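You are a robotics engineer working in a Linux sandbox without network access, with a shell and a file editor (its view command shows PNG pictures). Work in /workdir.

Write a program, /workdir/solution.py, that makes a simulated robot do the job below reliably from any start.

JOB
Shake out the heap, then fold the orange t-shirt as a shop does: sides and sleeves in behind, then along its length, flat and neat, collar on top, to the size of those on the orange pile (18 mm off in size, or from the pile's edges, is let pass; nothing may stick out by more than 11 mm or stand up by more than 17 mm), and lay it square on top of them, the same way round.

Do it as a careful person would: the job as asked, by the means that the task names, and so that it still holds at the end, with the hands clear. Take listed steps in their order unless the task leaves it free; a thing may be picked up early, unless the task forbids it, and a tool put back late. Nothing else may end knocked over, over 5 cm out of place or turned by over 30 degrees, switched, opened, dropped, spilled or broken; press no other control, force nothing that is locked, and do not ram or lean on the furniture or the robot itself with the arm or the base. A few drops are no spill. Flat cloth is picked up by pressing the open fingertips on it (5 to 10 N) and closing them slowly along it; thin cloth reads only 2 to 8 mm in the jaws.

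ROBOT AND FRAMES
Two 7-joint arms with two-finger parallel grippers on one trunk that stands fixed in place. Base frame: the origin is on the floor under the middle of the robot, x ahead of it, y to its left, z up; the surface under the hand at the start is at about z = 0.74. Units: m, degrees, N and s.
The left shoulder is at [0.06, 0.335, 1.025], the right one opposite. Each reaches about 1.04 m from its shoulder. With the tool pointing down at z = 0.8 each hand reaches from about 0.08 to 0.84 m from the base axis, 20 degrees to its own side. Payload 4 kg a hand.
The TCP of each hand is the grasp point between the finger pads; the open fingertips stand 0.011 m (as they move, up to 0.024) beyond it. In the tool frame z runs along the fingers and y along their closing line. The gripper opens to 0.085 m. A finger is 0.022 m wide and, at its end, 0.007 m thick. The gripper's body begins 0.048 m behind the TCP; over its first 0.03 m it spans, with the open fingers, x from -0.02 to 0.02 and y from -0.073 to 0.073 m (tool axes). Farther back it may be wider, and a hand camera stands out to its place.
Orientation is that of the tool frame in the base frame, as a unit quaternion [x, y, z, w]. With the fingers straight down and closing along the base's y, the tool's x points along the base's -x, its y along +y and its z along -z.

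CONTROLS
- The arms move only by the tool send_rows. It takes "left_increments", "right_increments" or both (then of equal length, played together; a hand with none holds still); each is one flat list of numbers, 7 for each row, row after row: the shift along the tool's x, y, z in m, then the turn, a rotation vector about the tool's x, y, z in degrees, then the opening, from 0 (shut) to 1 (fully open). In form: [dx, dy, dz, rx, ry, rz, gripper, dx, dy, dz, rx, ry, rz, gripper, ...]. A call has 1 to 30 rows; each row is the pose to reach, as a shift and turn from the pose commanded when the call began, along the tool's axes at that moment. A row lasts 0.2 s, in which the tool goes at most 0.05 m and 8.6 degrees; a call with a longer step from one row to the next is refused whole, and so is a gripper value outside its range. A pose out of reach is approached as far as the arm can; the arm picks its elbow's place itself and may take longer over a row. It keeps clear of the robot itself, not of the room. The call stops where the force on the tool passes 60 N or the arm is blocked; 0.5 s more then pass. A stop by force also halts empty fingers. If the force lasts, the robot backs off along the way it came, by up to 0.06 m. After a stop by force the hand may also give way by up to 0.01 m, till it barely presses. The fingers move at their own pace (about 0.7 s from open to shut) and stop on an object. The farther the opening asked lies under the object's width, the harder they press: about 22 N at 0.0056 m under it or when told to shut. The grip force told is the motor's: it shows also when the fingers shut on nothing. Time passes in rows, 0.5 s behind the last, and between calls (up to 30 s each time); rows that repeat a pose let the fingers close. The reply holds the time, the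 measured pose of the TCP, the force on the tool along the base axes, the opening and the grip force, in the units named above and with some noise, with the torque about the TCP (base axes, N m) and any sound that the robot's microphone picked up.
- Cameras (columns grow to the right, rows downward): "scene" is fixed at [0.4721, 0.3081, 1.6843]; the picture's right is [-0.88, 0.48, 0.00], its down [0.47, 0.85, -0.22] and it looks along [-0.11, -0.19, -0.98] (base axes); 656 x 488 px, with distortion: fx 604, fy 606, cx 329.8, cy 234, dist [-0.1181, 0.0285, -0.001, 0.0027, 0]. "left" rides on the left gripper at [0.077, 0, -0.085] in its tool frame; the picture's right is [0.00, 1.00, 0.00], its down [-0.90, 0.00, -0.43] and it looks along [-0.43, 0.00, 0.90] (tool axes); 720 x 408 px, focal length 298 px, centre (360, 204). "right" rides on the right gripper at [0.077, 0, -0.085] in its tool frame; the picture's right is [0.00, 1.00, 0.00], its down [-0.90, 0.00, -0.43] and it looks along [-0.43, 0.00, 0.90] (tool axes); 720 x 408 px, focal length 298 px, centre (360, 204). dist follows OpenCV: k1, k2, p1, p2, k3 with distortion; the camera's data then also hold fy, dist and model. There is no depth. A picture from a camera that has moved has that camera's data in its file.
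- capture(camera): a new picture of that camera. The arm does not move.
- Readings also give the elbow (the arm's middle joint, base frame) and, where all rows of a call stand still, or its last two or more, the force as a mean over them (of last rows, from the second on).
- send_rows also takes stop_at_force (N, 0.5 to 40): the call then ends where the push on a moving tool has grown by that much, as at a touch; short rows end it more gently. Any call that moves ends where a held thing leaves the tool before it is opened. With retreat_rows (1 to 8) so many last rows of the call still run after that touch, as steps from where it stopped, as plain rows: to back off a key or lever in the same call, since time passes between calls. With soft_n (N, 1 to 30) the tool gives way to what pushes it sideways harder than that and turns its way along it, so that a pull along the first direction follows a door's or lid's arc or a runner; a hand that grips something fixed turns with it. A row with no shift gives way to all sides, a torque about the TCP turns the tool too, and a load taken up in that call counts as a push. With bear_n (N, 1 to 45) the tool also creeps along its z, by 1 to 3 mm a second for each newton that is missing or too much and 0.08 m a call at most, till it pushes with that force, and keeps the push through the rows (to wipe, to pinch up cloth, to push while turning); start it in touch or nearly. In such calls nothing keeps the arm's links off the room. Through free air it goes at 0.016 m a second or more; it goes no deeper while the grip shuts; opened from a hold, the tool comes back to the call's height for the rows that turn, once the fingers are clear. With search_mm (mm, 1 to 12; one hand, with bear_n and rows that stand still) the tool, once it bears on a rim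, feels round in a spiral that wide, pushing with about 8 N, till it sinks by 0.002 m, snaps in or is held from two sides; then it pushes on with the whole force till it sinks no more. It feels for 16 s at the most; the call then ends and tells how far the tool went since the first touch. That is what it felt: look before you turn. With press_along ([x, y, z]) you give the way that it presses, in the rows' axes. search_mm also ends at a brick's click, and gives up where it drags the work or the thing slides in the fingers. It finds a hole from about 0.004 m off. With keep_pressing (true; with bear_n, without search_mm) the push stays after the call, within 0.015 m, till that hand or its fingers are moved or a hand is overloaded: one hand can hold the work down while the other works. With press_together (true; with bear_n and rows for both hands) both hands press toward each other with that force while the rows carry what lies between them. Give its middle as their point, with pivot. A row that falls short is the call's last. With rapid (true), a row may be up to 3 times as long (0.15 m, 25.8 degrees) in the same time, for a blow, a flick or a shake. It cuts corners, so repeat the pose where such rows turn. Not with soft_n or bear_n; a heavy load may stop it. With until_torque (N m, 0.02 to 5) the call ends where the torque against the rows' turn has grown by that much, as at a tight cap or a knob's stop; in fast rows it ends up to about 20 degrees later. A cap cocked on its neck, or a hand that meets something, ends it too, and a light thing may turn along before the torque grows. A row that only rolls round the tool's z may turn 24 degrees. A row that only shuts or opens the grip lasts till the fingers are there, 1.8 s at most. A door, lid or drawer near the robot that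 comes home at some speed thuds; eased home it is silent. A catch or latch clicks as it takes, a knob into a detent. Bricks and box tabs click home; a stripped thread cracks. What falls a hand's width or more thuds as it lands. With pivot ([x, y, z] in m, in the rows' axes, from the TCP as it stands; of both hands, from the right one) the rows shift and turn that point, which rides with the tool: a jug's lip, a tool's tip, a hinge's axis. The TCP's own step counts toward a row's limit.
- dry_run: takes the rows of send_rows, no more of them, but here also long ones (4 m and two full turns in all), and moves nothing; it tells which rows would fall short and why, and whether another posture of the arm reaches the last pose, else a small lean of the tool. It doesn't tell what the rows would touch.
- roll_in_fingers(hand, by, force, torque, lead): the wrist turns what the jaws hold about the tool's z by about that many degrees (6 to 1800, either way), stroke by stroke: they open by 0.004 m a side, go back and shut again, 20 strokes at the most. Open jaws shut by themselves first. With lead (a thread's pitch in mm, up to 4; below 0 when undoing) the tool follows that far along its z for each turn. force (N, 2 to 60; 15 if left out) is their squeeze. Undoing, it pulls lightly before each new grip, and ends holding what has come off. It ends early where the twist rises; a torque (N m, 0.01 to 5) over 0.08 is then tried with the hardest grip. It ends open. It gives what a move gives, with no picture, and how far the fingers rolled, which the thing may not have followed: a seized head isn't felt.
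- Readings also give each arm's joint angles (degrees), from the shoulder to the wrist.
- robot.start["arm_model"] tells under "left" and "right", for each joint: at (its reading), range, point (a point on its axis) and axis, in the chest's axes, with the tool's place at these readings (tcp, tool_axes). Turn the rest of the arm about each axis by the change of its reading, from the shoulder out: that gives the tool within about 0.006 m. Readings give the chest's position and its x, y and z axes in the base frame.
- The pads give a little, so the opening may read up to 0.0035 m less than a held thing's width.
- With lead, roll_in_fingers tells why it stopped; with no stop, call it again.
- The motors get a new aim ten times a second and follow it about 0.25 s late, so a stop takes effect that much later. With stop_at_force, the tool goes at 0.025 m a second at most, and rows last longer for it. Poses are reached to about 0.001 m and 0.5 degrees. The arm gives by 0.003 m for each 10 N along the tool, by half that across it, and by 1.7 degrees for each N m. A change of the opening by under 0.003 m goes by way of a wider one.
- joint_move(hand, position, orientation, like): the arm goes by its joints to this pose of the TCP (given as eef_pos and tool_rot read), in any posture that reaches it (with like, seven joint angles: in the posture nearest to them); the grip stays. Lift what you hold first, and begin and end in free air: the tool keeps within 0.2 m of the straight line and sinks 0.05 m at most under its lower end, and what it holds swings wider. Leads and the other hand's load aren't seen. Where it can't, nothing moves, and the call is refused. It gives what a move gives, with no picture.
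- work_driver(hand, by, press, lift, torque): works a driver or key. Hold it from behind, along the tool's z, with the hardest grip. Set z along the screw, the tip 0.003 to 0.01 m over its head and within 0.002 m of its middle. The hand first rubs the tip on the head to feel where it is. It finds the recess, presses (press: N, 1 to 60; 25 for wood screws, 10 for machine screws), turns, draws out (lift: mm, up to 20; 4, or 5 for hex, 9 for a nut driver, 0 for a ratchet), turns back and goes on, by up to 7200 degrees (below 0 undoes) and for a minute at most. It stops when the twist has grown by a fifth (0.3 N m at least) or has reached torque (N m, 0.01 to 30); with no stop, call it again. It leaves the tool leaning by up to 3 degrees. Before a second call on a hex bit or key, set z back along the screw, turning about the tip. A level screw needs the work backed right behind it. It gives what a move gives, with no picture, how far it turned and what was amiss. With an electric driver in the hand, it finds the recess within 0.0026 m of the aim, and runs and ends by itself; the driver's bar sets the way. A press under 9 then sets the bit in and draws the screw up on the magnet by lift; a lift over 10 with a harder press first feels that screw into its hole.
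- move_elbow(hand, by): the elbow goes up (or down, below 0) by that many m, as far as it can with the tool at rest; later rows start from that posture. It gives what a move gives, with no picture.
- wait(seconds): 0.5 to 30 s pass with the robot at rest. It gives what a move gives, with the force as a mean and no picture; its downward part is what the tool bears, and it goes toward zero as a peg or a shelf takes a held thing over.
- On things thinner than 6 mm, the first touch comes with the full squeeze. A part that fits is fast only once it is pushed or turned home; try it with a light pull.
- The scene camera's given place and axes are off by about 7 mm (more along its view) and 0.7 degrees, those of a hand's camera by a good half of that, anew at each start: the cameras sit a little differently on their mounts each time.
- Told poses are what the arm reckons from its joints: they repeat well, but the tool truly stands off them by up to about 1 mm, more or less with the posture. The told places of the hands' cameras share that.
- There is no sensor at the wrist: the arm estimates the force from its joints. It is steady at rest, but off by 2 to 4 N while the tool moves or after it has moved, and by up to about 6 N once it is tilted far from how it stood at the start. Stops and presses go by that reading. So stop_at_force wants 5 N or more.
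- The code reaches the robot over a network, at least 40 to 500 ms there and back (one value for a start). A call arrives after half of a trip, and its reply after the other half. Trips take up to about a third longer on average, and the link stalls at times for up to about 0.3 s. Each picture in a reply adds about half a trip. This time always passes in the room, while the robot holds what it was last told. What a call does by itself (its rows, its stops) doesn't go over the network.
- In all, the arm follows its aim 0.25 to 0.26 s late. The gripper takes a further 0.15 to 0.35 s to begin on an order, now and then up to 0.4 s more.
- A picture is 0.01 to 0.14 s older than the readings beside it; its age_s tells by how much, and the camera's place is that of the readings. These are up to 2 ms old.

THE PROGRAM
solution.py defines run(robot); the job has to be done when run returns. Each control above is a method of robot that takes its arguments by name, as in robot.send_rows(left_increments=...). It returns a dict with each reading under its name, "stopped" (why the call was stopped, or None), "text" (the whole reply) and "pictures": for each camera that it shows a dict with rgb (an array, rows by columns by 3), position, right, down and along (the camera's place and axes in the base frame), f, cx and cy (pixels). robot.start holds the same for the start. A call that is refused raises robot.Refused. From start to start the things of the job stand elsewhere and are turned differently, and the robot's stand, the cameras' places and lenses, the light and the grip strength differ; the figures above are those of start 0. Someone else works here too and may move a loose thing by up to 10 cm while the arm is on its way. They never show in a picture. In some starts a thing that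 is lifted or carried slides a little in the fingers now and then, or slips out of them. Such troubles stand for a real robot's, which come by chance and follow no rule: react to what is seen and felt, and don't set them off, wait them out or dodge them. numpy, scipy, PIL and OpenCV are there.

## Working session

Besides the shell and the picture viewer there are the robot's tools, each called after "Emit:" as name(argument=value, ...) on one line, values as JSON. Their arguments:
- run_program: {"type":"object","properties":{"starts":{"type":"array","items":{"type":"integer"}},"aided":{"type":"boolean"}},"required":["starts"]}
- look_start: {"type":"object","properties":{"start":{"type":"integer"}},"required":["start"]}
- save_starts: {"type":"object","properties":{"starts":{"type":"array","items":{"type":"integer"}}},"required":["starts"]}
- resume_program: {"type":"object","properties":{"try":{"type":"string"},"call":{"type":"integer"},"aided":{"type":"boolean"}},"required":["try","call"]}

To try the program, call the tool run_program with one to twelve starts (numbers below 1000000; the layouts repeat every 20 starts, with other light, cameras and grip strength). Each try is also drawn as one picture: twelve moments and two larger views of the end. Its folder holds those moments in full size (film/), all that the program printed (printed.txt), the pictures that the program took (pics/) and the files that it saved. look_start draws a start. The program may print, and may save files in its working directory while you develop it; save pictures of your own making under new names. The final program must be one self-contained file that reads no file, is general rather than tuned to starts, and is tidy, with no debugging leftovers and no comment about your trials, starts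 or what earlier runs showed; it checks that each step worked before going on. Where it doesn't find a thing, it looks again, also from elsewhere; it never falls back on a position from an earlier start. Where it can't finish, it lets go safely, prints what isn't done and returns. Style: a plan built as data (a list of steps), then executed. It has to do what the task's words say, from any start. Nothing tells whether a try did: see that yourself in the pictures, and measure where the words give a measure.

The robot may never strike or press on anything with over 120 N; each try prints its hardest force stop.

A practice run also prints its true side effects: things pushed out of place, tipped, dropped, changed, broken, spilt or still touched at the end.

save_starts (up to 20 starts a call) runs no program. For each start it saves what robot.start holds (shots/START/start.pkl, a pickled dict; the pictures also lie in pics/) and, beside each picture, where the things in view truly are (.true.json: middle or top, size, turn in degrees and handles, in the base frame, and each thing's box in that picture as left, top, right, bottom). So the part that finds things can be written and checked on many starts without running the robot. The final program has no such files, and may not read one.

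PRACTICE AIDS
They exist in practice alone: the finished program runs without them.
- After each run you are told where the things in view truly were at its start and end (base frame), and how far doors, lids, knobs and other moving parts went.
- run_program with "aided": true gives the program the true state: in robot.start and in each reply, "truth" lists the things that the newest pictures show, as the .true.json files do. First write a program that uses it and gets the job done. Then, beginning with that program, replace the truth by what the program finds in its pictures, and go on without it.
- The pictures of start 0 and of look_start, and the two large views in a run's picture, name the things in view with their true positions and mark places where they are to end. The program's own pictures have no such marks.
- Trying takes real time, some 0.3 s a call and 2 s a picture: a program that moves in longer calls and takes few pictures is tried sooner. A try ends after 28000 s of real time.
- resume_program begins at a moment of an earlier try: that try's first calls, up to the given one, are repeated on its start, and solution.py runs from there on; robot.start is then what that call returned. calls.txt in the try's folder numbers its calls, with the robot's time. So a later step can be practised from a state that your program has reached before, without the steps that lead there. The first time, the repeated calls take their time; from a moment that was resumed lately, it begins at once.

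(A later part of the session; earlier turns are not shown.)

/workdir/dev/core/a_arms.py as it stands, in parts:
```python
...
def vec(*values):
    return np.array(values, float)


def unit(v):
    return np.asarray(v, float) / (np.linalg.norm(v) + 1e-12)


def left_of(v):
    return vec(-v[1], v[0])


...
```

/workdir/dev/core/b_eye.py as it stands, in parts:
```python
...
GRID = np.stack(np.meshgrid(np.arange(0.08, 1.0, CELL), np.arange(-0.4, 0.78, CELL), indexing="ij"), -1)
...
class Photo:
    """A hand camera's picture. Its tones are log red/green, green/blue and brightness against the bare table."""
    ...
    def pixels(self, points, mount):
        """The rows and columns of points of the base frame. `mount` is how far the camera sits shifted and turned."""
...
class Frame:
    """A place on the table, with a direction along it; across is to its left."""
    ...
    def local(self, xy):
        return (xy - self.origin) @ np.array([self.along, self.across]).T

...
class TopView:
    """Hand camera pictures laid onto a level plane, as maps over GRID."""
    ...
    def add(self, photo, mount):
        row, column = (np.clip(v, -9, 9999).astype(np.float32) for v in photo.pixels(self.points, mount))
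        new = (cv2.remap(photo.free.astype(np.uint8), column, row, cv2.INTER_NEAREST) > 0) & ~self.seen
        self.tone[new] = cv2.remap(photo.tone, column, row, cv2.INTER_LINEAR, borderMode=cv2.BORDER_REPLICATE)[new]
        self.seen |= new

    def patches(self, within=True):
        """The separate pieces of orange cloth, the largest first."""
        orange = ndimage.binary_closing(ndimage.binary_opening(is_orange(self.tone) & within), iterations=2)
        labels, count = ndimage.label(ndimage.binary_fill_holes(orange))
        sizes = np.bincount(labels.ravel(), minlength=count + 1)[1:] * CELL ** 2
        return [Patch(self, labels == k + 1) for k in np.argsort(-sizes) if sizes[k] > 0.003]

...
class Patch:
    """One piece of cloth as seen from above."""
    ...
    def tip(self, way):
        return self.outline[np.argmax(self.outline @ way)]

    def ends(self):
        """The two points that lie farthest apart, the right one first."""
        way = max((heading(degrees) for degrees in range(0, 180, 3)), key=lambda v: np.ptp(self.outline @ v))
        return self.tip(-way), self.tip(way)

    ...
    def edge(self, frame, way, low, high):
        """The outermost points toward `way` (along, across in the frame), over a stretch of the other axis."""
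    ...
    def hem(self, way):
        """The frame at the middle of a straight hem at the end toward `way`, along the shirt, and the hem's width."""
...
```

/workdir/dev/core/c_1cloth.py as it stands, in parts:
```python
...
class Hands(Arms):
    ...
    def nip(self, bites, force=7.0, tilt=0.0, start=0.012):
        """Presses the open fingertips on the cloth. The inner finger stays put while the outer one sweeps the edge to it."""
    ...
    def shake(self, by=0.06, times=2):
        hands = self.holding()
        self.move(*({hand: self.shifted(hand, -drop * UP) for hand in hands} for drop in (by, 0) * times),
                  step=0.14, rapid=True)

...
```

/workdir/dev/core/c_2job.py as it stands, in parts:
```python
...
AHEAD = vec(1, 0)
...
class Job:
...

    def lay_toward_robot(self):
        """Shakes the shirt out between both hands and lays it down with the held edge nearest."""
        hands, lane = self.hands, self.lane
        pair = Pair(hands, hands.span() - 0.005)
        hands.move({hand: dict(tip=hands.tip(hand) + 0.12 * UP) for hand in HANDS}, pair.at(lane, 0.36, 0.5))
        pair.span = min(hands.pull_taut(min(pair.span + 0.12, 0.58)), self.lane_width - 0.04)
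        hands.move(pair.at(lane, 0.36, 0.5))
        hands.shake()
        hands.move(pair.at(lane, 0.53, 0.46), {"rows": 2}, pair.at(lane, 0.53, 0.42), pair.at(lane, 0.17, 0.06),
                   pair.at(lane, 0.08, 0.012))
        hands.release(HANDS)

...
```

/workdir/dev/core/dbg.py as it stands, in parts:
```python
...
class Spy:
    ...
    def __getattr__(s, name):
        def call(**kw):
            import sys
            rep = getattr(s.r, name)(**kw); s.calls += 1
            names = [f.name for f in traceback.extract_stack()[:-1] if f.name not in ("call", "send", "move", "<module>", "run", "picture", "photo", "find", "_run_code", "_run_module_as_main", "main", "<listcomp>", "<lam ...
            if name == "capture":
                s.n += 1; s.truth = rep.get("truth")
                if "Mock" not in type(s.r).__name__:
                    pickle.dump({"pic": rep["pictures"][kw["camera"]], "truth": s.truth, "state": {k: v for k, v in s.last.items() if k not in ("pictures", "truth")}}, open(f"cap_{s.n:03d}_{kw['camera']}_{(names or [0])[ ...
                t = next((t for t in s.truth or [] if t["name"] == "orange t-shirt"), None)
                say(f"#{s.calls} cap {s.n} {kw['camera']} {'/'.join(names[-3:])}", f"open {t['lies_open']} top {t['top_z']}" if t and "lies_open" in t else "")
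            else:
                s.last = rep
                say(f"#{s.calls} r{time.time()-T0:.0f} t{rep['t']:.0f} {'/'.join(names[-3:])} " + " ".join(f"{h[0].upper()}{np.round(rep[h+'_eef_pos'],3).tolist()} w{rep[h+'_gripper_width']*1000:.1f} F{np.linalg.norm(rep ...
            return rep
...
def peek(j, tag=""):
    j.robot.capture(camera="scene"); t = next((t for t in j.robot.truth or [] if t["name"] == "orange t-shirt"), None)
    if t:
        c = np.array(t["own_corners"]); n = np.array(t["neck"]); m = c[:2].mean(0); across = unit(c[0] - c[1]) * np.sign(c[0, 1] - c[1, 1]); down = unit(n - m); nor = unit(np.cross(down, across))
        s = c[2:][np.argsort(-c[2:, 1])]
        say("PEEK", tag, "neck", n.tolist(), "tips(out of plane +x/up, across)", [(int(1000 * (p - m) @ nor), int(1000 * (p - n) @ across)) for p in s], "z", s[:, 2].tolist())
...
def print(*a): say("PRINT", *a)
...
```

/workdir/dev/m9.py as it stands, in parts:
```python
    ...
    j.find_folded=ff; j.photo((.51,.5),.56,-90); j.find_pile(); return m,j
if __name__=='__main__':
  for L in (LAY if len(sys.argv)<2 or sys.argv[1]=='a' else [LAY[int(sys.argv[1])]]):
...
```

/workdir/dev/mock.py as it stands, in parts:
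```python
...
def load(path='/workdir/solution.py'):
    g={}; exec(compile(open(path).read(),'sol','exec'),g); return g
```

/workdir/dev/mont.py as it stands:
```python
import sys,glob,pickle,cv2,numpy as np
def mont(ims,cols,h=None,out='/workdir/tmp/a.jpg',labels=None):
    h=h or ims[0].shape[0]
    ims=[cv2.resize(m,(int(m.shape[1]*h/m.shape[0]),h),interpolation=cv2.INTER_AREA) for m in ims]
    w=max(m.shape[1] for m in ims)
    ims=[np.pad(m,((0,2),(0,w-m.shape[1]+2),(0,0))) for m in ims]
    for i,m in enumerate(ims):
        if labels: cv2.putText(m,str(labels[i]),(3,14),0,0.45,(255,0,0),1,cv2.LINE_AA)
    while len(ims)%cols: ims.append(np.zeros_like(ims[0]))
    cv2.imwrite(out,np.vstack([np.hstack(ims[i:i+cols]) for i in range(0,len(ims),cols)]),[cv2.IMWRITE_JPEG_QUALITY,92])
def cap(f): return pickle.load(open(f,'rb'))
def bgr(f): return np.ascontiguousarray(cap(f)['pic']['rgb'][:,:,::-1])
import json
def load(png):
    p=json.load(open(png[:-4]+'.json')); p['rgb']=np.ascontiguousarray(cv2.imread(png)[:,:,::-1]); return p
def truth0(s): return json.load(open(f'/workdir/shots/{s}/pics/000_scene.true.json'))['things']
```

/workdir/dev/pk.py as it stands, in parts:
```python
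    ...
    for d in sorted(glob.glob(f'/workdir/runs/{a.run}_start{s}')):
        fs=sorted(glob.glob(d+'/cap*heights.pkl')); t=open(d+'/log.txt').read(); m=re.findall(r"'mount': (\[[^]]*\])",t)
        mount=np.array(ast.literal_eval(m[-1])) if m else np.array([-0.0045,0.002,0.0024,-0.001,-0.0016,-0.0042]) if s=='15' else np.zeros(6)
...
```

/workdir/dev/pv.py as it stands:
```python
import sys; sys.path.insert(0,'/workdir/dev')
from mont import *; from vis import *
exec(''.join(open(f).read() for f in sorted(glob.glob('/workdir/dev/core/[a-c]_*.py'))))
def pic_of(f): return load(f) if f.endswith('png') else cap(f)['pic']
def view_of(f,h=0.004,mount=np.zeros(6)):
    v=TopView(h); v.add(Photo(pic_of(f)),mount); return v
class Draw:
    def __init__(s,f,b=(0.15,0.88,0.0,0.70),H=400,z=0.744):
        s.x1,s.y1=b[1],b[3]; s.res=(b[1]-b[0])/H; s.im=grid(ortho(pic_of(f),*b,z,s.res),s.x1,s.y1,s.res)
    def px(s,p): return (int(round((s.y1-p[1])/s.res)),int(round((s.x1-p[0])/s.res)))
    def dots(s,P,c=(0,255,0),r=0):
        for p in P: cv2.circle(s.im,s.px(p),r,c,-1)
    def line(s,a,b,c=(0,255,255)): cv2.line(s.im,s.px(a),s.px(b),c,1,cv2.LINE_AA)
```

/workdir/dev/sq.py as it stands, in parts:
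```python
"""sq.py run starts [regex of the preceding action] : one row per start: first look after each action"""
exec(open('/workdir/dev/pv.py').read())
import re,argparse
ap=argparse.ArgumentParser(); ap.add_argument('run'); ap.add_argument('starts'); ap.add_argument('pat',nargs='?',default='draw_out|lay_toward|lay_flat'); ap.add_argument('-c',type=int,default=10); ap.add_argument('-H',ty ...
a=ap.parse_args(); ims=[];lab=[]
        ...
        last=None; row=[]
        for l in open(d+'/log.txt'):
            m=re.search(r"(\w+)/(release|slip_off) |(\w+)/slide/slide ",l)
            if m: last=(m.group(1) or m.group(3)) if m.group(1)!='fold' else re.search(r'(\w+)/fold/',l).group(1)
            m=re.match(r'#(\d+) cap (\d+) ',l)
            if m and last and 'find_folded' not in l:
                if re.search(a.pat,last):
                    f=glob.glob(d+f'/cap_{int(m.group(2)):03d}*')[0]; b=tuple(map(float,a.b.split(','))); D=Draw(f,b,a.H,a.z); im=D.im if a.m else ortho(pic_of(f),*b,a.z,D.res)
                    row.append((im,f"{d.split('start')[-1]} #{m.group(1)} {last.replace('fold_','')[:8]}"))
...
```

View /workdir/tmp/a.jpg

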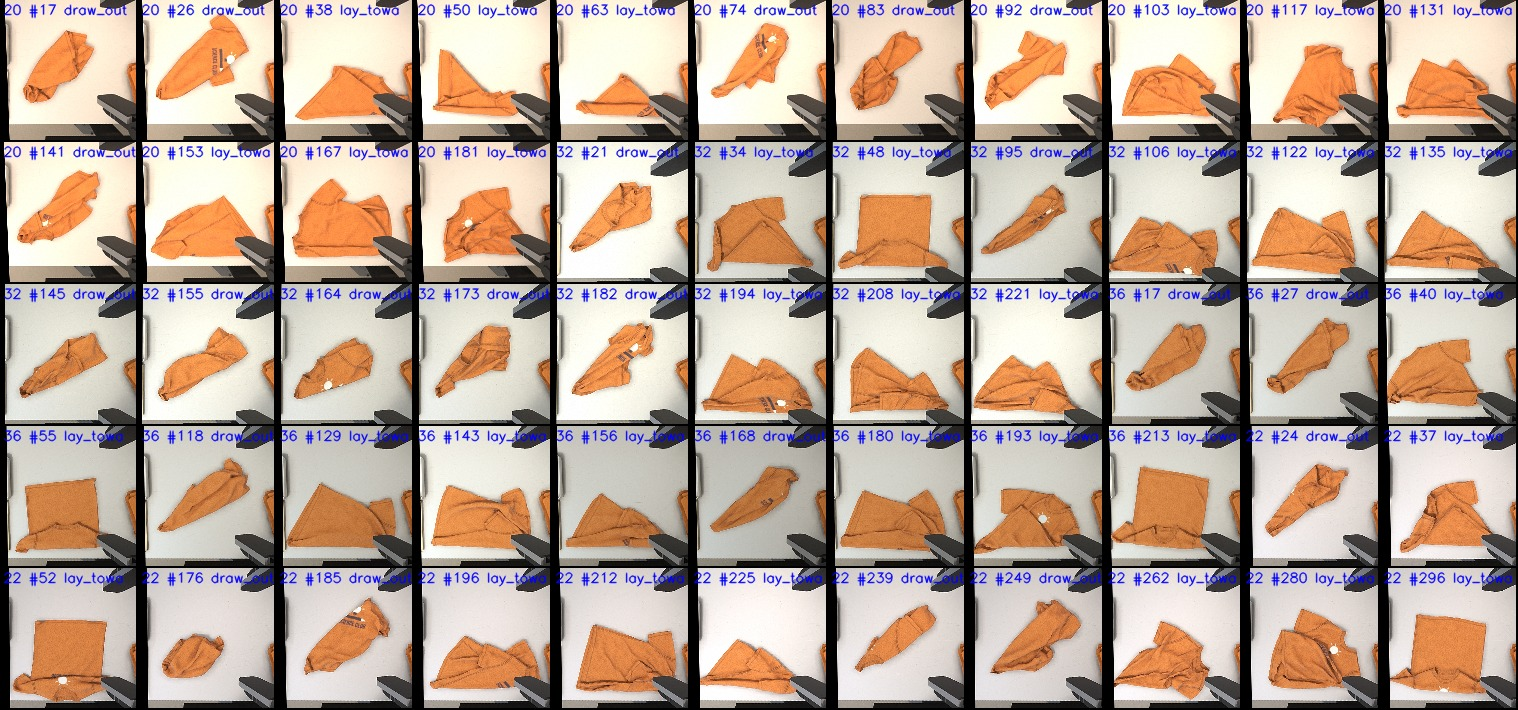

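```bash
cd /workdir/dev; cat > d1.py <<'E'
exec(open('/workdir/dev/pv.py').read())
import re,pickle,ast
def data(runs):
    out=[]
    for d in sorted(sum((glob.glob(f'/workdir/runs/{r}_start*') for r in runs),[])):
        last=None; t=open(d+'/log.txt').read(); st=ast.literal_eval(re.search(r'STATE (.*)',t).group(1)); pile=Frame(vec(*st['pile']),vec(*st['pa'])); cur=None
        for l in t.split('\n'):
            m=re.search(r"(\w+)/(release|slip_off) ",l)
            if m: last=m.group(1); cur=None
            elif re.search(r'/nip|come_down|calibrate',l): cur=None; last=None
            m=re.match(r'#(\d+) cap (\d+) ',l)
            if m and last in('draw_out','lay_toward_robot') and 'find_folded' not in l:
                f=glob.glob(d+f'/cap_{int(m.group(2)):03d}*')[0]
                if cur is None:
                    tr=next((x for x in cap(f)['truth'] or [] if x['name']=='orange t-shirt'),None)
                    cur=dict(tag=d[14:].replace('_start','s')+'#'+m.group(1),kind=last[0],files=[],truth=tr,pile=pile,ps=vec(*st['ps'])); out.append(cur)
                cur['files'].append(f)
    for c in out:
        v=TopView(0.004)
        for f in c['files']: v.add(Photo(pic_of(f)),np.zeros(6))
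        P=v.patches((abs(c['pile'].local(GRID))-c['ps']/2).max(-1)>0.018); c['mask']=np.packbits(P[0].mask); c['pile']=None
    return out
def patch_of(c):
    v=TopView(0); v.seen[:]=True; return Patch(v,np.unpackbits(c['mask'])[:GRID[...,0].size].reshape(GRID.shape[:2])>0)
def label(c,p):
    t=c['truth']; F=np.array(t['own_corners']+[t['neck']])[:,:2]; d=np.linalg.norm(F-p,axis=1); d[4]-=0.04; d[2:4]-=0.03; k=np.argmin(d)
    return ['H1','H2','S1','S2','N.'][k] if d[k]<0.05 else '..'
if __name__=='__main__':
    D=data(sys.argv[1:]); pickle.dump(D,open('/workdir/tmp/shake.pkl','wb')); prev=None
    for c in D:
        s=patch_of(c); run=c['tag'].split('#')[0]
        if run!=prev: print('\n'+run,end=': '); prev=run
        if c['kind']=='d':
            r,l=s.ends(); print(f"d({label(c,l)}{label(c,r)} {np.linalg.norm(l-r)*100:.0f})",end=' ')
        else:
            l,r,low=(s.tip(w) for w in (vec(-.5,1),vec(-.5,-1),AHEAD)); print(f"[{label(c,l)}{label(c,r)}>{'OK' if s.hem(AHEAD) else label(c,low)}]",end=' ')
E
python3 d1.py 050 051
```

```text
050s0: d(S2S1 47) [S2S1>OK] d(N.H2 50) [..H2>H1] [N.H1>H2] [N.H2>S1] d(H2N. 48) 
050s1: d(S1H1 49) [S1H1>S2] d(S1.. 44) d(.... 49) [....>S2] [..S2>S1] [S1S2>OK] d(H1.. 49) [H1S1>S2] [S2S1>OK] 
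050s13: d(S1H1 48) [S1H1>S2] [S1S2>OK] d(H1N. 48) [H1N.>H2] [H2N.>S2] [H2S2>S1] d(H2S2 52) [H2S2>S1] [S1S2>OK] 
050s14: d(..H2 43) d(H2S2 50) [H2N.>H1] [H1N.>S1] [..S1>..] d(H1S1 52) [H1S1>S2] [S2S1>OK] 
050s2: d(S1H1 49) [S1H1>S2] [S1S2>OK] d(H1S1 50) [H1S1>S2] [S2S1>OK] 
050s3: d(S1H1 49) [S1H1>S2] [S1S2>OK] d(S1S2 49) [S1S2>OK] d(S1H1 48) [S1H1>S2] [S1S2>OK] d(H1N. 47) d(.... 46) d(..S1 46) d(.... 43) d(..S1 47) [..N.>..] [....>S1] [..S1>S2] d(S1S2 51) [S1S2>OK] 
050s4: d(S1H1 49) [S1H1>S2] [S1S2>OK] d(H1S1 53) [H1S1>S2] [S2S1>OK] 
050s5: d(S1H1 49) [S1H1>S2] [S1S2>OK] d(H1S1 50) [H1S1>S2] [S2S1>OK] 
050s6: d(S1H1 48) [S1H1>S2] [S1S2>OK] d(H1N. 50) [H1N.>S2] [S2N.>H1] [H1N.>H2] d(H1N. 51) [H1N.>H2] [H2N.>S2] [H2S2>S1] d(S2S1 49) [S2S1>OK] 
050s7: d(S1S2 49) [S1S2>N.] [S1S2>H1] [S1H1>S2] d(H1N. 46) d(N.H2 46) d(H2N. 46) d(N.H2 48) [N.H2>H1] [N.H1>..] [N.H2>..] d(N... 45) d(..N. 44) d(N.H2 46) d(H2N. 47) [H2N.>S1] [..S1>S2] [S2S1>OK] 
050s8: d(S1H1 49) [S1H1>S2] [S1S2>OK] d(H1N. 45) d(N.H2 46) d(H2N. 48) [H2N.>S2] [H2S2>S1] [S1S2>OK] d(S2.. 46) d(.... 49) [..S1>S2] [S2S1>OK] 
050s9: d(S2S1 45) d(S1H1 48) [S1..>S2] [S1S2>OK] 
051s20: d(..H2 43) d(H2S2 51) [H2..>S1] [S1..>H2] [H2..>S1] d(H2N. 47) d(N.H2 45) d(..N. 47) [..N.>S2] [..S2>..] [..N.>..] d(.... 50) [....>..] [S1H2>S2] [S2H2>S1] 
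051s21: d(S1H1 48) d(H1N. 50) [H1N.>S1] [H1S1>S2] [S2S1>OK] 
051s22: d(S1H1 48) [S1H1>S2] [S1S2>OK] d(..H1 32) d(H1N. 48) [H1N.>H2] [H2N.>H1] [H1N.>H2] d(N... 46) d(..S2 49) [..S2>S1] [..S1>S2] [S2S1>OK] 
051s23: d(S1H1 48) [S1H1>S2] [S1S2>OK] d(H2S2 52) [H2S2>..] [S1S2>OK] 
051s25: d(S1H1 49) [S1H1>S2] [S1S2>OK] d(S2H2 52) [S2H2>S1] [S2S1>OK] 
051s30: d(S2.. 45) d(S1H1 49) [S1H1>S2] [S1S2>OK] d(H2S2 47) d(S2S1 51) [S2S1>OK] 
051s31: d(S2H2 43) d(H2S2 49) [H2S2>S1] [S1S2>OK] d(N.H1 50) [..H1>H2] [..H2>H1] [..H1>H2] d(N.H2 46) d(..S2 50) [..S2>S1] [S1S2>OK] 
051s32: d(S1H1 49) [S1H1>S2] [S1S2>OK] d(H1N. 48) [H1N.>H2] [H2N.>H1] [H1N.>H2] d(N... 46) d(H2.. 47) d(..S1 43) d(S1.. 47) d(..N. 50) [H1N.>..] [..N.>..] [..N.>..] 
051s33: d(S1H1 50) d(..S1 32) d(S1S2 48) [S1S2>OK] 
051s34: d(S2S1 47) [S2S1>OK] 
051s36: d(S2S1 46) d(S1H1 48) [S1H1>S2] [S1S2>OK] d(H1N. 51) [H1N.>H2] [H2N.>H1] [H1N.>H2] d(H1N. 49) [H1N.>S1] [H1S1>S2] [S2S1>OK] 
051s37: d(S2S1 48) [S2S1>OK] 
```

```bash
cd /workdir/dev; cat > d2.py <<'E'
exec(open('/workdir/dev/d1.py').read().split("if __name__")[0])
D=pickle.load(open('/workdir/tmp/shake.pkl','rb'))
def corner(s,tip,R=0.13):
    n=len(s.outline); k=np.argmin(np.linalg.norm(s.outline-tip,axis=1)); arms=[]
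    for way in (1,-1):
        arm=s.outline[(k+way*np.arange(n))%n]-tip; far=np.linalg.norm(arm,axis=1)>R
        arm=arm[:np.argmax(far)+1]; arms.append(arm)
    dev=max(np.abs(a@left_of(unit(a[-1]))).max() for a in arms)
    return np.degrees(np.arccos(unit(arms[0][-1])@unit(arms[1][-1]))),dev
G={}
for c in D:
    s=patch_of(c)
    if c['kind']=='l' and not s.hem(AHEAD):
        l,r,low=(s.tip(w) for w in (vec(-.5,1),vec(-.5,-1),AHEAD)); a,dev=corner(s,low,0.15); d=sorted([np.linalg.norm(low-l),np.linalg.norm(low-r)])
        G.setdefault(label(c,low)[0],[]).append(f"{a:.0f}/{dev*1000:.0f}/{d[0]*100:.0f},{d[1]*100:.0f}")
for k,v in G.items(): print(k,len(v),' '.join(v))
E
python3 d2.py
```

```text
H 22 101/9/34,45 87/8/31,49 101/7/31,46 99/3/34,45 71/20/35,43 94/6/33,36 94/6/33,42 95/23/39,54 98/9/27,41 54/13/29,47 112/16/29,43 94/11/32,49 109/19/28,40 115/13/30,43 76/17/30,48 113/33/29,37 115/20/29,44 99/10/30,48 94/12/31,46 98/6/33,48 96/19/29,50 100/16/30,44
S 53 134/42/30,36 87/21/35,51 90/29/38,40 79/23/46,48 91/36/39,49 86/22/35,50 101/40/29,48 89/22/37,48 100/21/33,43 102/26/32,49 102/19/34,45 106/75/40,43 86/25/40,52 85/18/35,49 83/18/38,52 117/9/41,41 83/17/39,44 87/23/37,49 88/22/38,51 85/20/36,48 91/34/37,50 104/67/38,46 92/21/32,32 89/18/29,50 90/29/33,47 95/29/32,47 121/50/23,37 86/18/43,48 88/21/34,51 86/24/30,54 95/30/33,49 83/18/44,46 102/57/40,47 116/22/33,40 93/10/28,32 116/38/36,40 85/26/40,46 89/16/36,46 78/23/23,53 88/25/39,48 88/19/36,48 88/37/38,40 110/45/38,47 88/21/38,50 86/22/36,50 105/18/31,46 98/37/37,45 85/21/34,44 103/18/33,45 85/19/36,50 82/20/33,49 96/33/29,50 105/74/38,41
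. 11 123/53/38,41 124/45/29,34 93/21/30,49 99/7/31,43 90/58/37,44 116/40/29,44 109/18/33,44 123/69/36,45 112/44/30,46 86/23/32,49 119/39/31,42
N 1 134/15/26,35
```

```bash
cd /workdir/dev; cat > d3.py <<'E'
exec(open('/workdir/dev/d2.py').read().split("G={}")[0])
ims=[];lab=[]
for c in D:
    s=patch_of(c)
    if c['kind']=='l' and not s.hem(AHEAD):
        l,r,low=(s.tip(w) for w in (vec(-.5,1),vec(-.5,-1),AHEAD)); a,dev=corner(s,low,0.15)
        if label(c,low)[0]=='H' or dev<0.015:
            side=-1 if np.linalg.norm(low-l)<np.linalg.norm(low-r) else 1; p=s.tip(vec(1,side*1.0))
            d=Draw(c['files'][0],(0.2,0.72,0.0,0.66),150); d.dots([l,r,low],(255,0,0),3); d.dots([p],(0,255,0),3)
            for k,q in enumerate(c['truth']['own_corners'][2:]): cv2.circle(d.im,d.px(q),5,(0,0,0),1)
            ims.append(d.im); lab.append(f"{label(c,l)}{label(c,r)}>{label(c,low)} {label(c,p)} {dev*1000:.0f}")
mont(ims,7,None,labels=lab)
E
python3 d3.py
```

```text
(no output)
```

View /workdir/tmp/a.jpg

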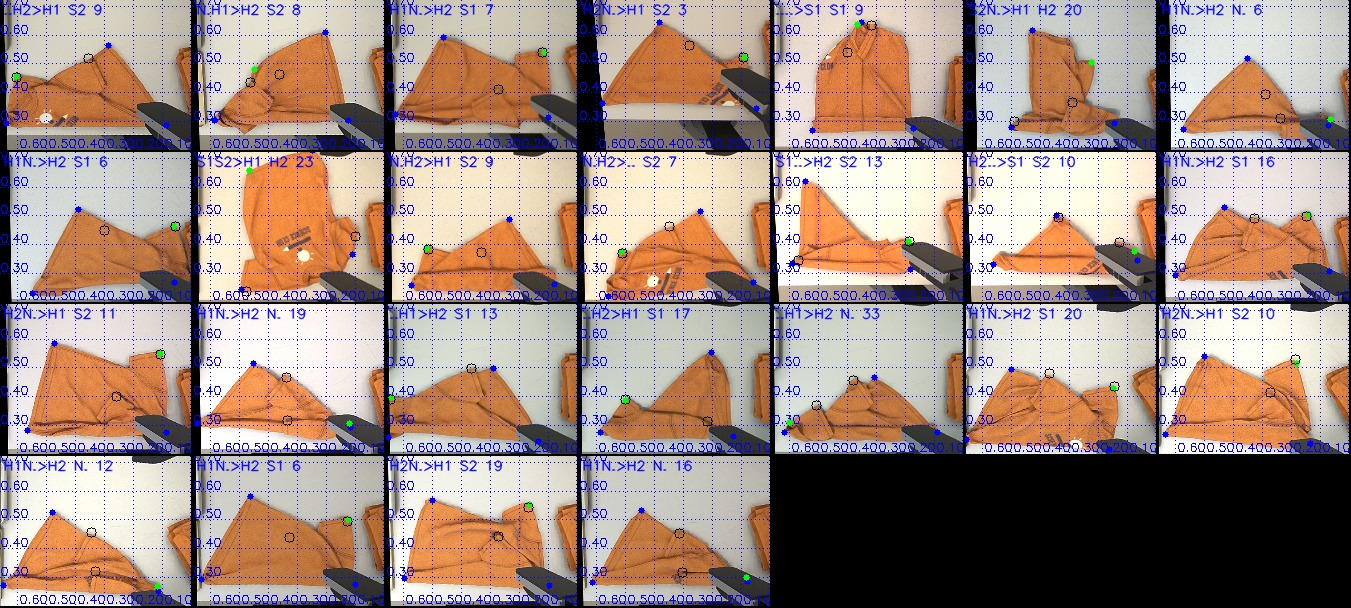

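```bash
cd /workdir/dev; cat > d4.py <<'E'
exec(open('/workdir/dev/d2.py').read().split("G={}")[0])
R_={}
for c in D:
    s=patch_of(c)
    if c['kind']=='l' and not s.hem(AHEAD):
        l,r,low=(s.tip(w) for w in (vec(-.5,1),vec(-.5,-1),AHEAD))
        side=-1 if np.linalg.norm(low-l)<np.linalg.norm(low-r) else 1; p=s.tip(vec(1,side*1.0)); end=r if side<0 else l; near=l if side<0 else r
        k=label(c,low)[0]
        if k not in 'HS': continue
        # deviation of the outline from the chord lowest -> near end, and notch between lowest and second tip
        def bow(a,b):
            f=Frame(a,unit(b-a)); loc=f.local(s.points); L=np.linalg.norm(b-a); sg=-np.sign(loc[:,1].mean())
            e=s.edge(f,vec(0,sg),0.03,max(.04,L-0.03))[:,1]*sg; return e.min(),e.max()
        b1=bow(low,near); b2=bow(low,p) if np.linalg.norm(low-p)>.08 else (0,0)
        R_.setdefault(k,[]).append((corner(s,low,.18)[1]*1000,b1[0]*1000,b1[1]*1000,b2[0]*1000,np.linalg.norm(p-end)*1000,label(c,p)[0]))
for k,v in R_.items(): print(k,' '.join('%.0f/%.0f,%.0f/%.0f/%.0f%s'%x for x in v))
E
python3 d4.py
```

```text
H 11/7,16/-52/167S 9/-3,10/8/224S 8/-3,7/-60/224S 4/2,17/-52/183S 44/-59,8/-23/229H 8/4,20/-65/23N 7/0,8/-65/196S 24/-11,49/3/411H 9/-3,19/-41/139S 13/-19,8/-71/96S 16/-9,19/-57/210S 12/1,13/-60/275S 15/-12,1/-13/13N 16/2,16/-17/136S 21/1,30/-68/141S 36/3,14/-27/39N 17/-1,12/-53/215S 11/-1,17/-73/282S 14/-7,5/-9/16N 6/6,10/-63/227S 20/1,24/-71/286S 19/-3,13/-4/14N
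S 42/7,28/-46/265H 32/-64,5/1/226N 59/13,52/-61/231H 51/-17,88/5/270N 35/-47,28/-0/226N 34/-64,-6/5/323N 51/-1,30/-68/273H 28/-48,13/6/206N 20/-35,11/-4/240N 34/-1,41/-49/300H 30/-37,16/-2/255N 74/-25,71/5/213N 25/-51,13/0/243N 31/-63,0/7/294N 32/-56,5/0/221N 29/7,106/0/401S 43/-22,61/-1/294. 36/-63,-0/5/331N 29/-58,12/2/247N 32/-62,-5/7/288N 33/-49,26/4/235N 66/-21,61/6/226N 58/11,152/-73/13H 24/-7,24/-55/284H 33/-63,19/3/200N 43/-52,16/2/270N 60/4,26/-46/39H 26/-32,76/5/295N 28/-58,4/3/244N 37/14,28/-63/304H 31/-52,19/4/210N 30/-26,78/-1/258N 59/-26,73/4/240N 22/-9,18/-15/92S 12/-24,18/-96/34S 41/3,39/-42/219. 55/20,63/-80/272. 27/-46,5/4/301N 33/2,14/-24/35H 26/-47,15/6/198N 28/-57,5/0/332N 54/25,105/0/398S 37/-6,52/3/282N 34/-57,2/-0/328N 36/-63,-1/7/293N 22/-31,-2/-1/142N 36/-43,30/0/228N 37/-63,2/-5/251N 23/-23,11/3/242N 33/-63,-5/6/231N 27/-59,1/5/208N 47/8,31/-71/282H 72/-29,65/8/192N
```

```bash
cd /workdir/dev; for s in 051_start21 051_start22 051_start33 051_start34 051_start37 050_start0 050_start1 050_start2 050_start4 050_start5 050_start9; do echo -n "$s "; grep -h "fold_length/fold/nip " ../runs/$s/log.txt | cut -d' ' -f1,5-20 | cut -c1-110; done; cat > d5.py <<'E'
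exec(open('/workdir/dev/pv.py').read())
import re,ast
ims=[];lab=[]
for run in sys.argv[1].split(','):
    d='/workdir/runs/'+run.replace('s','_start'); L=open(d+'/log.txt').read().split('\n'); mount=vec(*ast.literal_eval(re.findall(r"'mount': (\[[^]]*\])",'\n'.join(L))[-1]))
    k=next(i for i,l in enumerate(L) if l.startswith('STEP '+sys.argv[2])); n=int(re.findall(r' cap (\d+) ','\n'.join(L[:k]))[-1]); f=glob.glob(d+f'/cap_{n:03d}*')[0]
    cd=next(l for l in L[k:] if 'come_down' in l and 'ease' not in l); nip=next(l for l in L[k:] if '/nip ' in l)
    P=[vec(*ast.literal_eval(x)) for x in re.findall(r'[LR](\[[^]]*\]) w',nip)]; c=np.mean(P,0)
    res=0.0008; x1,y1=c[0]+.17,c[1]+.15; X,Y=np.meshgrid(np.arange(x1,c[0]-.08,-res),np.arange(y1,c[1]-.15,-res),indexing='ij'); pic=pic_of(f)
    r,cc=(x.astype(np.float32) for x in Photo(pic).pixels(np.dstack([X,Y,np.full(X.shape,.746)]),mount)); im=cv2.remap(pic['rgb'],cc,r,cv2.INTER_CUBIC)[...,::-1].copy()
    for p in P: cv2.circle(im,(int((y1-p[1])/res),int((x1-p[0])/res)),3,(0,255,0),-1)
    ims.append(im); lab.append(run+' '+' '.join(re.findall(r' w([\d.]+)',nip)))
mont(ims,min(4,len(ims)),None,labels=lab)
E
python3 d5.py 051s21,051s22,051s33,051s34,051s37,050s0,050s2,050s4 fold_length
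```

```text
051_start21 #189 L[0.335, 0.279, 0.767] w2.3 F10 R[0.337, 0.155, 0.767] w3.6 F6 
051_start22 #149 L[0.353, 0.278, 0.767] w0.8 F10 R[0.353, 0.159, 0.768] w2.0 F9 
051_start33 #161 L[0.351, 0.284, 0.768] w0.0 F8 R[0.355, 0.163, 0.767] w3.9 F5 
#172 L[0.352, 0.287, 0.768] w2.5 F8 R[0.374, 0.165, 0.767] w3.6 F6 
051_start34 #127 L[0.39, 0.257, 0.768] w2.4 F7 R[0.39, 0.133, 0.767] w3.2 F9 
051_start37 #109 L[0.338, 0.298, 0.768] w4.0 F9 R[0.342, 0.174, 0.767] w3.6 F8 
050_start0 #113 L[0.34, 0.226, 0.765] w1.6 F8 R[0.462, 0.129, 0.768] w4.3 F10 
050_start1 #201 L[0.342, 0.245, 0.767] w2.0 F6 R[0.347, 0.124, 0.769] w4.0 F8 
050_start2 #146 L[0.378, 0.254, 0.768] w0.0 F3 R[0.401, 0.135, 0.768] w5.2 F10 
050_start4 #150 L[0.382, 0.268, 0.767] w2.3 F9 R[0.368, 0.148, 0.769] w4.9 F8 
050_start5 #152 L[0.294, 0.3, 0.768] w2.9 F10 R[0.331, 0.192, 0.767] w3.2 F9 
050_start9 #142 L[0.347, 0.252, 0.768] w3.6 F10 R[0.342, 0.13, 0.767] w3.6 F5 
```

View /workdir/tmp/a.jpg

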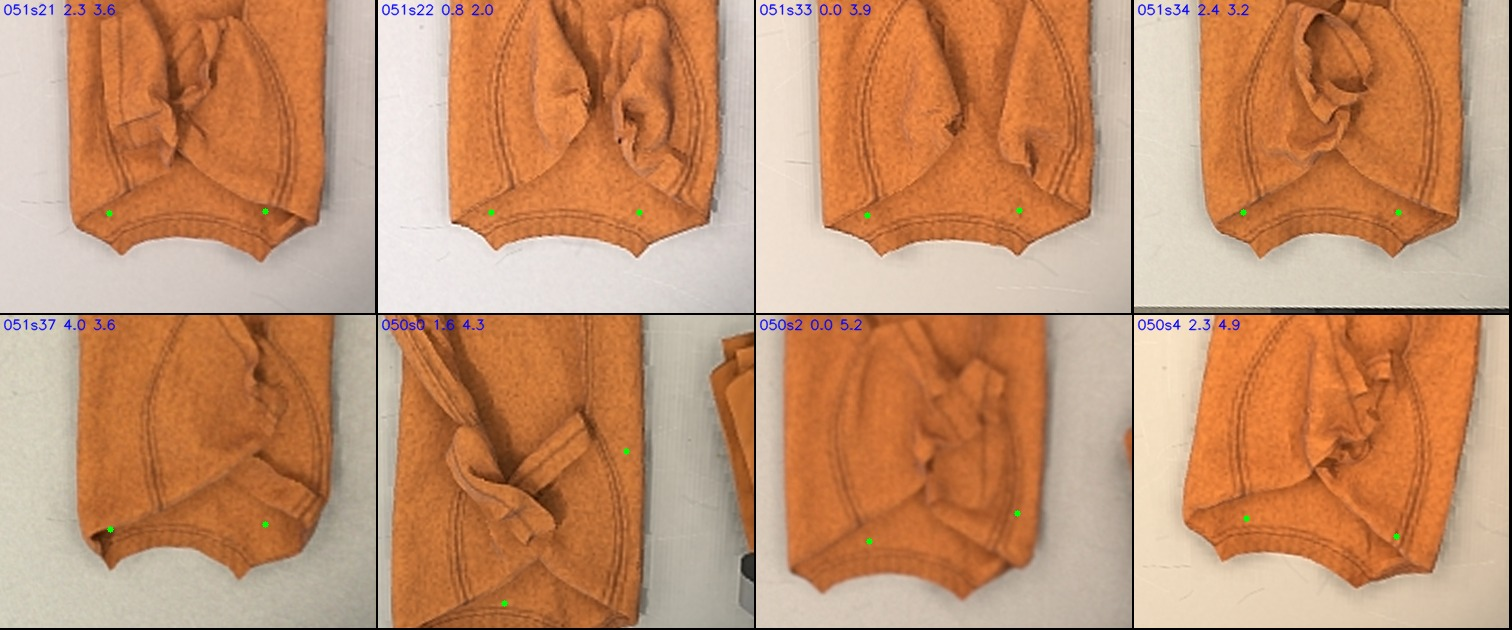

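```bash
cd /workdir/dev; cat > nw.py <<'E'
import glob,re,sys,collections
G=collections.defaultdict(list)
for d in sorted(sum((glob.glob(f'/workdir/runs/{r}_start*') for r in sys.argv[1:]),[])):
    for l in open(d+'/log.txt'):
        m=re.match(r'#\d+ r\d+ t\d+ (\S+)/nip(/\w+)? ',l)
        if m and not m.group(2):
            st=m.group(1).split('/'); st=st[-2] if st[-1]=='fold' else st[-1]
            for h,w in re.findall(r'([LR])\[[^]]*\] w([\d.]+)',l): G[st,h].append(float(w))
for k,v in sorted(G.items()): print(k,len(v),' '.join(f'{x:.1f}' for x in (sorted(v) if len(v)<20 else sorted(v)[:10]+sorted(v)[10::len(v)//8])))
E
python3 nw.py 050 051; grep -h -B3 "no cloth" ../runs/05[01]_start*/log.txt | grep -v "cap\|STEP\|^--" | cut -c1-150 | grep -v come_down | head -40
```

```text
('fold_left', 'L') 5 2.5 2.9 3.2 3.6 4.3
('fold_left', 'R') 5 3.5 3.6 3.6 3.6 3.6
('fold_left_hem', 'L') 6 2.4 2.9 2.9 2.9 3.6 3.6
('fold_left_sleeve', 'L') 6 1.9 2.7 2.8 2.9 3.6 4.3
('fold_length', 'L') 12 0.0 0.0 0.8 1.6 2.0 2.3 2.3 2.4 2.5 2.9 3.6 4.0
('fold_length', 'R') 12 2.0 3.2 3.2 3.6 3.6 3.6 3.6 3.9 4.0 4.3 4.9 5.2
('fold_right', 'L') 11 2.4 2.7 2.8 2.9 2.9 2.9 3.2 3.6 3.6 3.6 4.0
('fold_right', 'R') 11 1.6 2.7 2.9 3.2 3.2 3.9 3.9 4.0 4.0 4.3 4.5
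('hang_by_hem', 'L') 30 2.6 2.6 2.8 2.9 3.1 3.2 3.2 3.4 3.4 3.5 3.5 3.6 3.6 3.8 4.0 4.5 5.3
('hang_by_hem', 'R') 30 2.7 2.8 2.8 2.8 2.9 3.0 3.1 3.1 3.1 3.2 3.2 3.5 3.6 3.8 4.0 4.4 4.8
('lay_flat', 'L') 22 2.3 2.4 2.7 2.8 2.8 2.8 2.9 2.9 2.9 3.2 3.2 3.2 3.5 3.5 3.6 3.6
('lay_flat', 'R') 22 2.6 2.8 2.9 2.9 3.2 3.2 3.2 3.2 3.2 3.2 3.2 3.2 3.2 3.5 3.6 4.0
('lay_on_pile', 'L') 7 6.3 6.4 7.2 7.2 7.6 8.1 8.5
('lay_on_pile', 'R') 7 6.8 7.1 7.2 7.6 7.7 8.1 8.5
('shake_out', 'L') 92 0.0 1.8 2.3 2.3 2.3 2.4 2.5 2.7 2.8 2.8 2.8 3.2 3.5 3.6 4.0 4.2 4.4 5.3
('spread', 'L') 130 0.8 2.1 2.3 2.3 2.3 2.3 2.3 2.4 2.4 2.4 2.4 2.9 3.1 3.2 3.5 3.6 4.0 4.8
('spread', 'R') 130 0.0 1.7 2.0 2.0 2.0 2.1 2.4 2.4 2.5 2.5 2.6 2.9 3.2 3.4 3.6 3.8 4.2 5.1
#113 r1214 t296 fold_length/fold/nip L[0.34, 0.226, 0.765] w1.6 F8 R[0.462, 0.129, 0.768] w4.3 F10 
#114 r1276 t300 fold_length/fold/turn_over L[0.71, 0.315, 0.78] w0.7 F1 R[0.64, 0.166, 0.778] w4.0 F4 
PRINT fold_length: the left hand has no cloth in it.
#193 r2263 t499 do/shake_out/nip L[0.641, 0.214, 0.77] w0.0 F8 
PRINT shake_out: the left hand has no cloth in it.
#34 r365 t79 shake_out/spread/nip L[0.269, 0.59, 0.77] w0.8 F7 R[0.557, 0.256, 0.768] w3.2 F6 
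#35 r392 t83 shake_out/spread/lay_toward_robot L[0.558, 0.554, 1.261] w0.4 F2 R[0.556, 0.114, 1.255] w3.2 F3 
PRINT shake_out: the left hand has no cloth in it.
#146 r2013 t416 fold_length/fold/nip L[0.378, 0.254, 0.768] w0.0 F3 R[0.401, 0.135, 0.768] w5.2 F10 
PRINT fold_length: the left hand has no cloth in it.
#28 r256 t56 shake_out/spread/nip L[0.355, 0.538, 0.766] w4.0 F7 R[0.621, 0.218, 0.769] w0.0 F5 
PRINT shake_out: the right hand has no cloth in it.
#149 r1595 t320 fold_length/fold/nip L[0.353, 0.278, 0.767] w0.8 F10 R[0.353, 0.159, 0.768] w2.0 F9 
#150 r1635 t324 fold_length/fold/turn_over L[0.756, 0.281, 0.781] w0.0 F2 R[0.75, 0.151, 0.78] w2.0 F5 
PRINT fold_length: the left hand has no cloth in it.
#22 r266 t53 shake_out/spread/nip L[0.409, 0.542, 0.768] w3.1 F8 R[0.675, 0.195, 0.769] w2.5 F6 
#23 r306 t57 shake_out/spread/lay_toward_robot L[0.613, 0.555, 1.258] w2.8 F1 R[0.608, 0.121, 1.253] w1.7 F4 
#24 r334 t59 spread/lay_toward_robot/pull_taut L[0.612, 0.593, 1.258] w2.8 F2 R[0.609, 0.085, 1.252] w0.0 F3 STOP stopped in row 8 (right hand): the h
PRINT shake_out: the right hand has no cloth in it.
#161 r2239 t401 fold_length/fold/nip L[0.351, 0.284, 0.768] w0.0 F8 R[0.355, 0.163, 0.767] w3.9 F5 
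PRINT fold_length: the left hand has no cloth in it.
```

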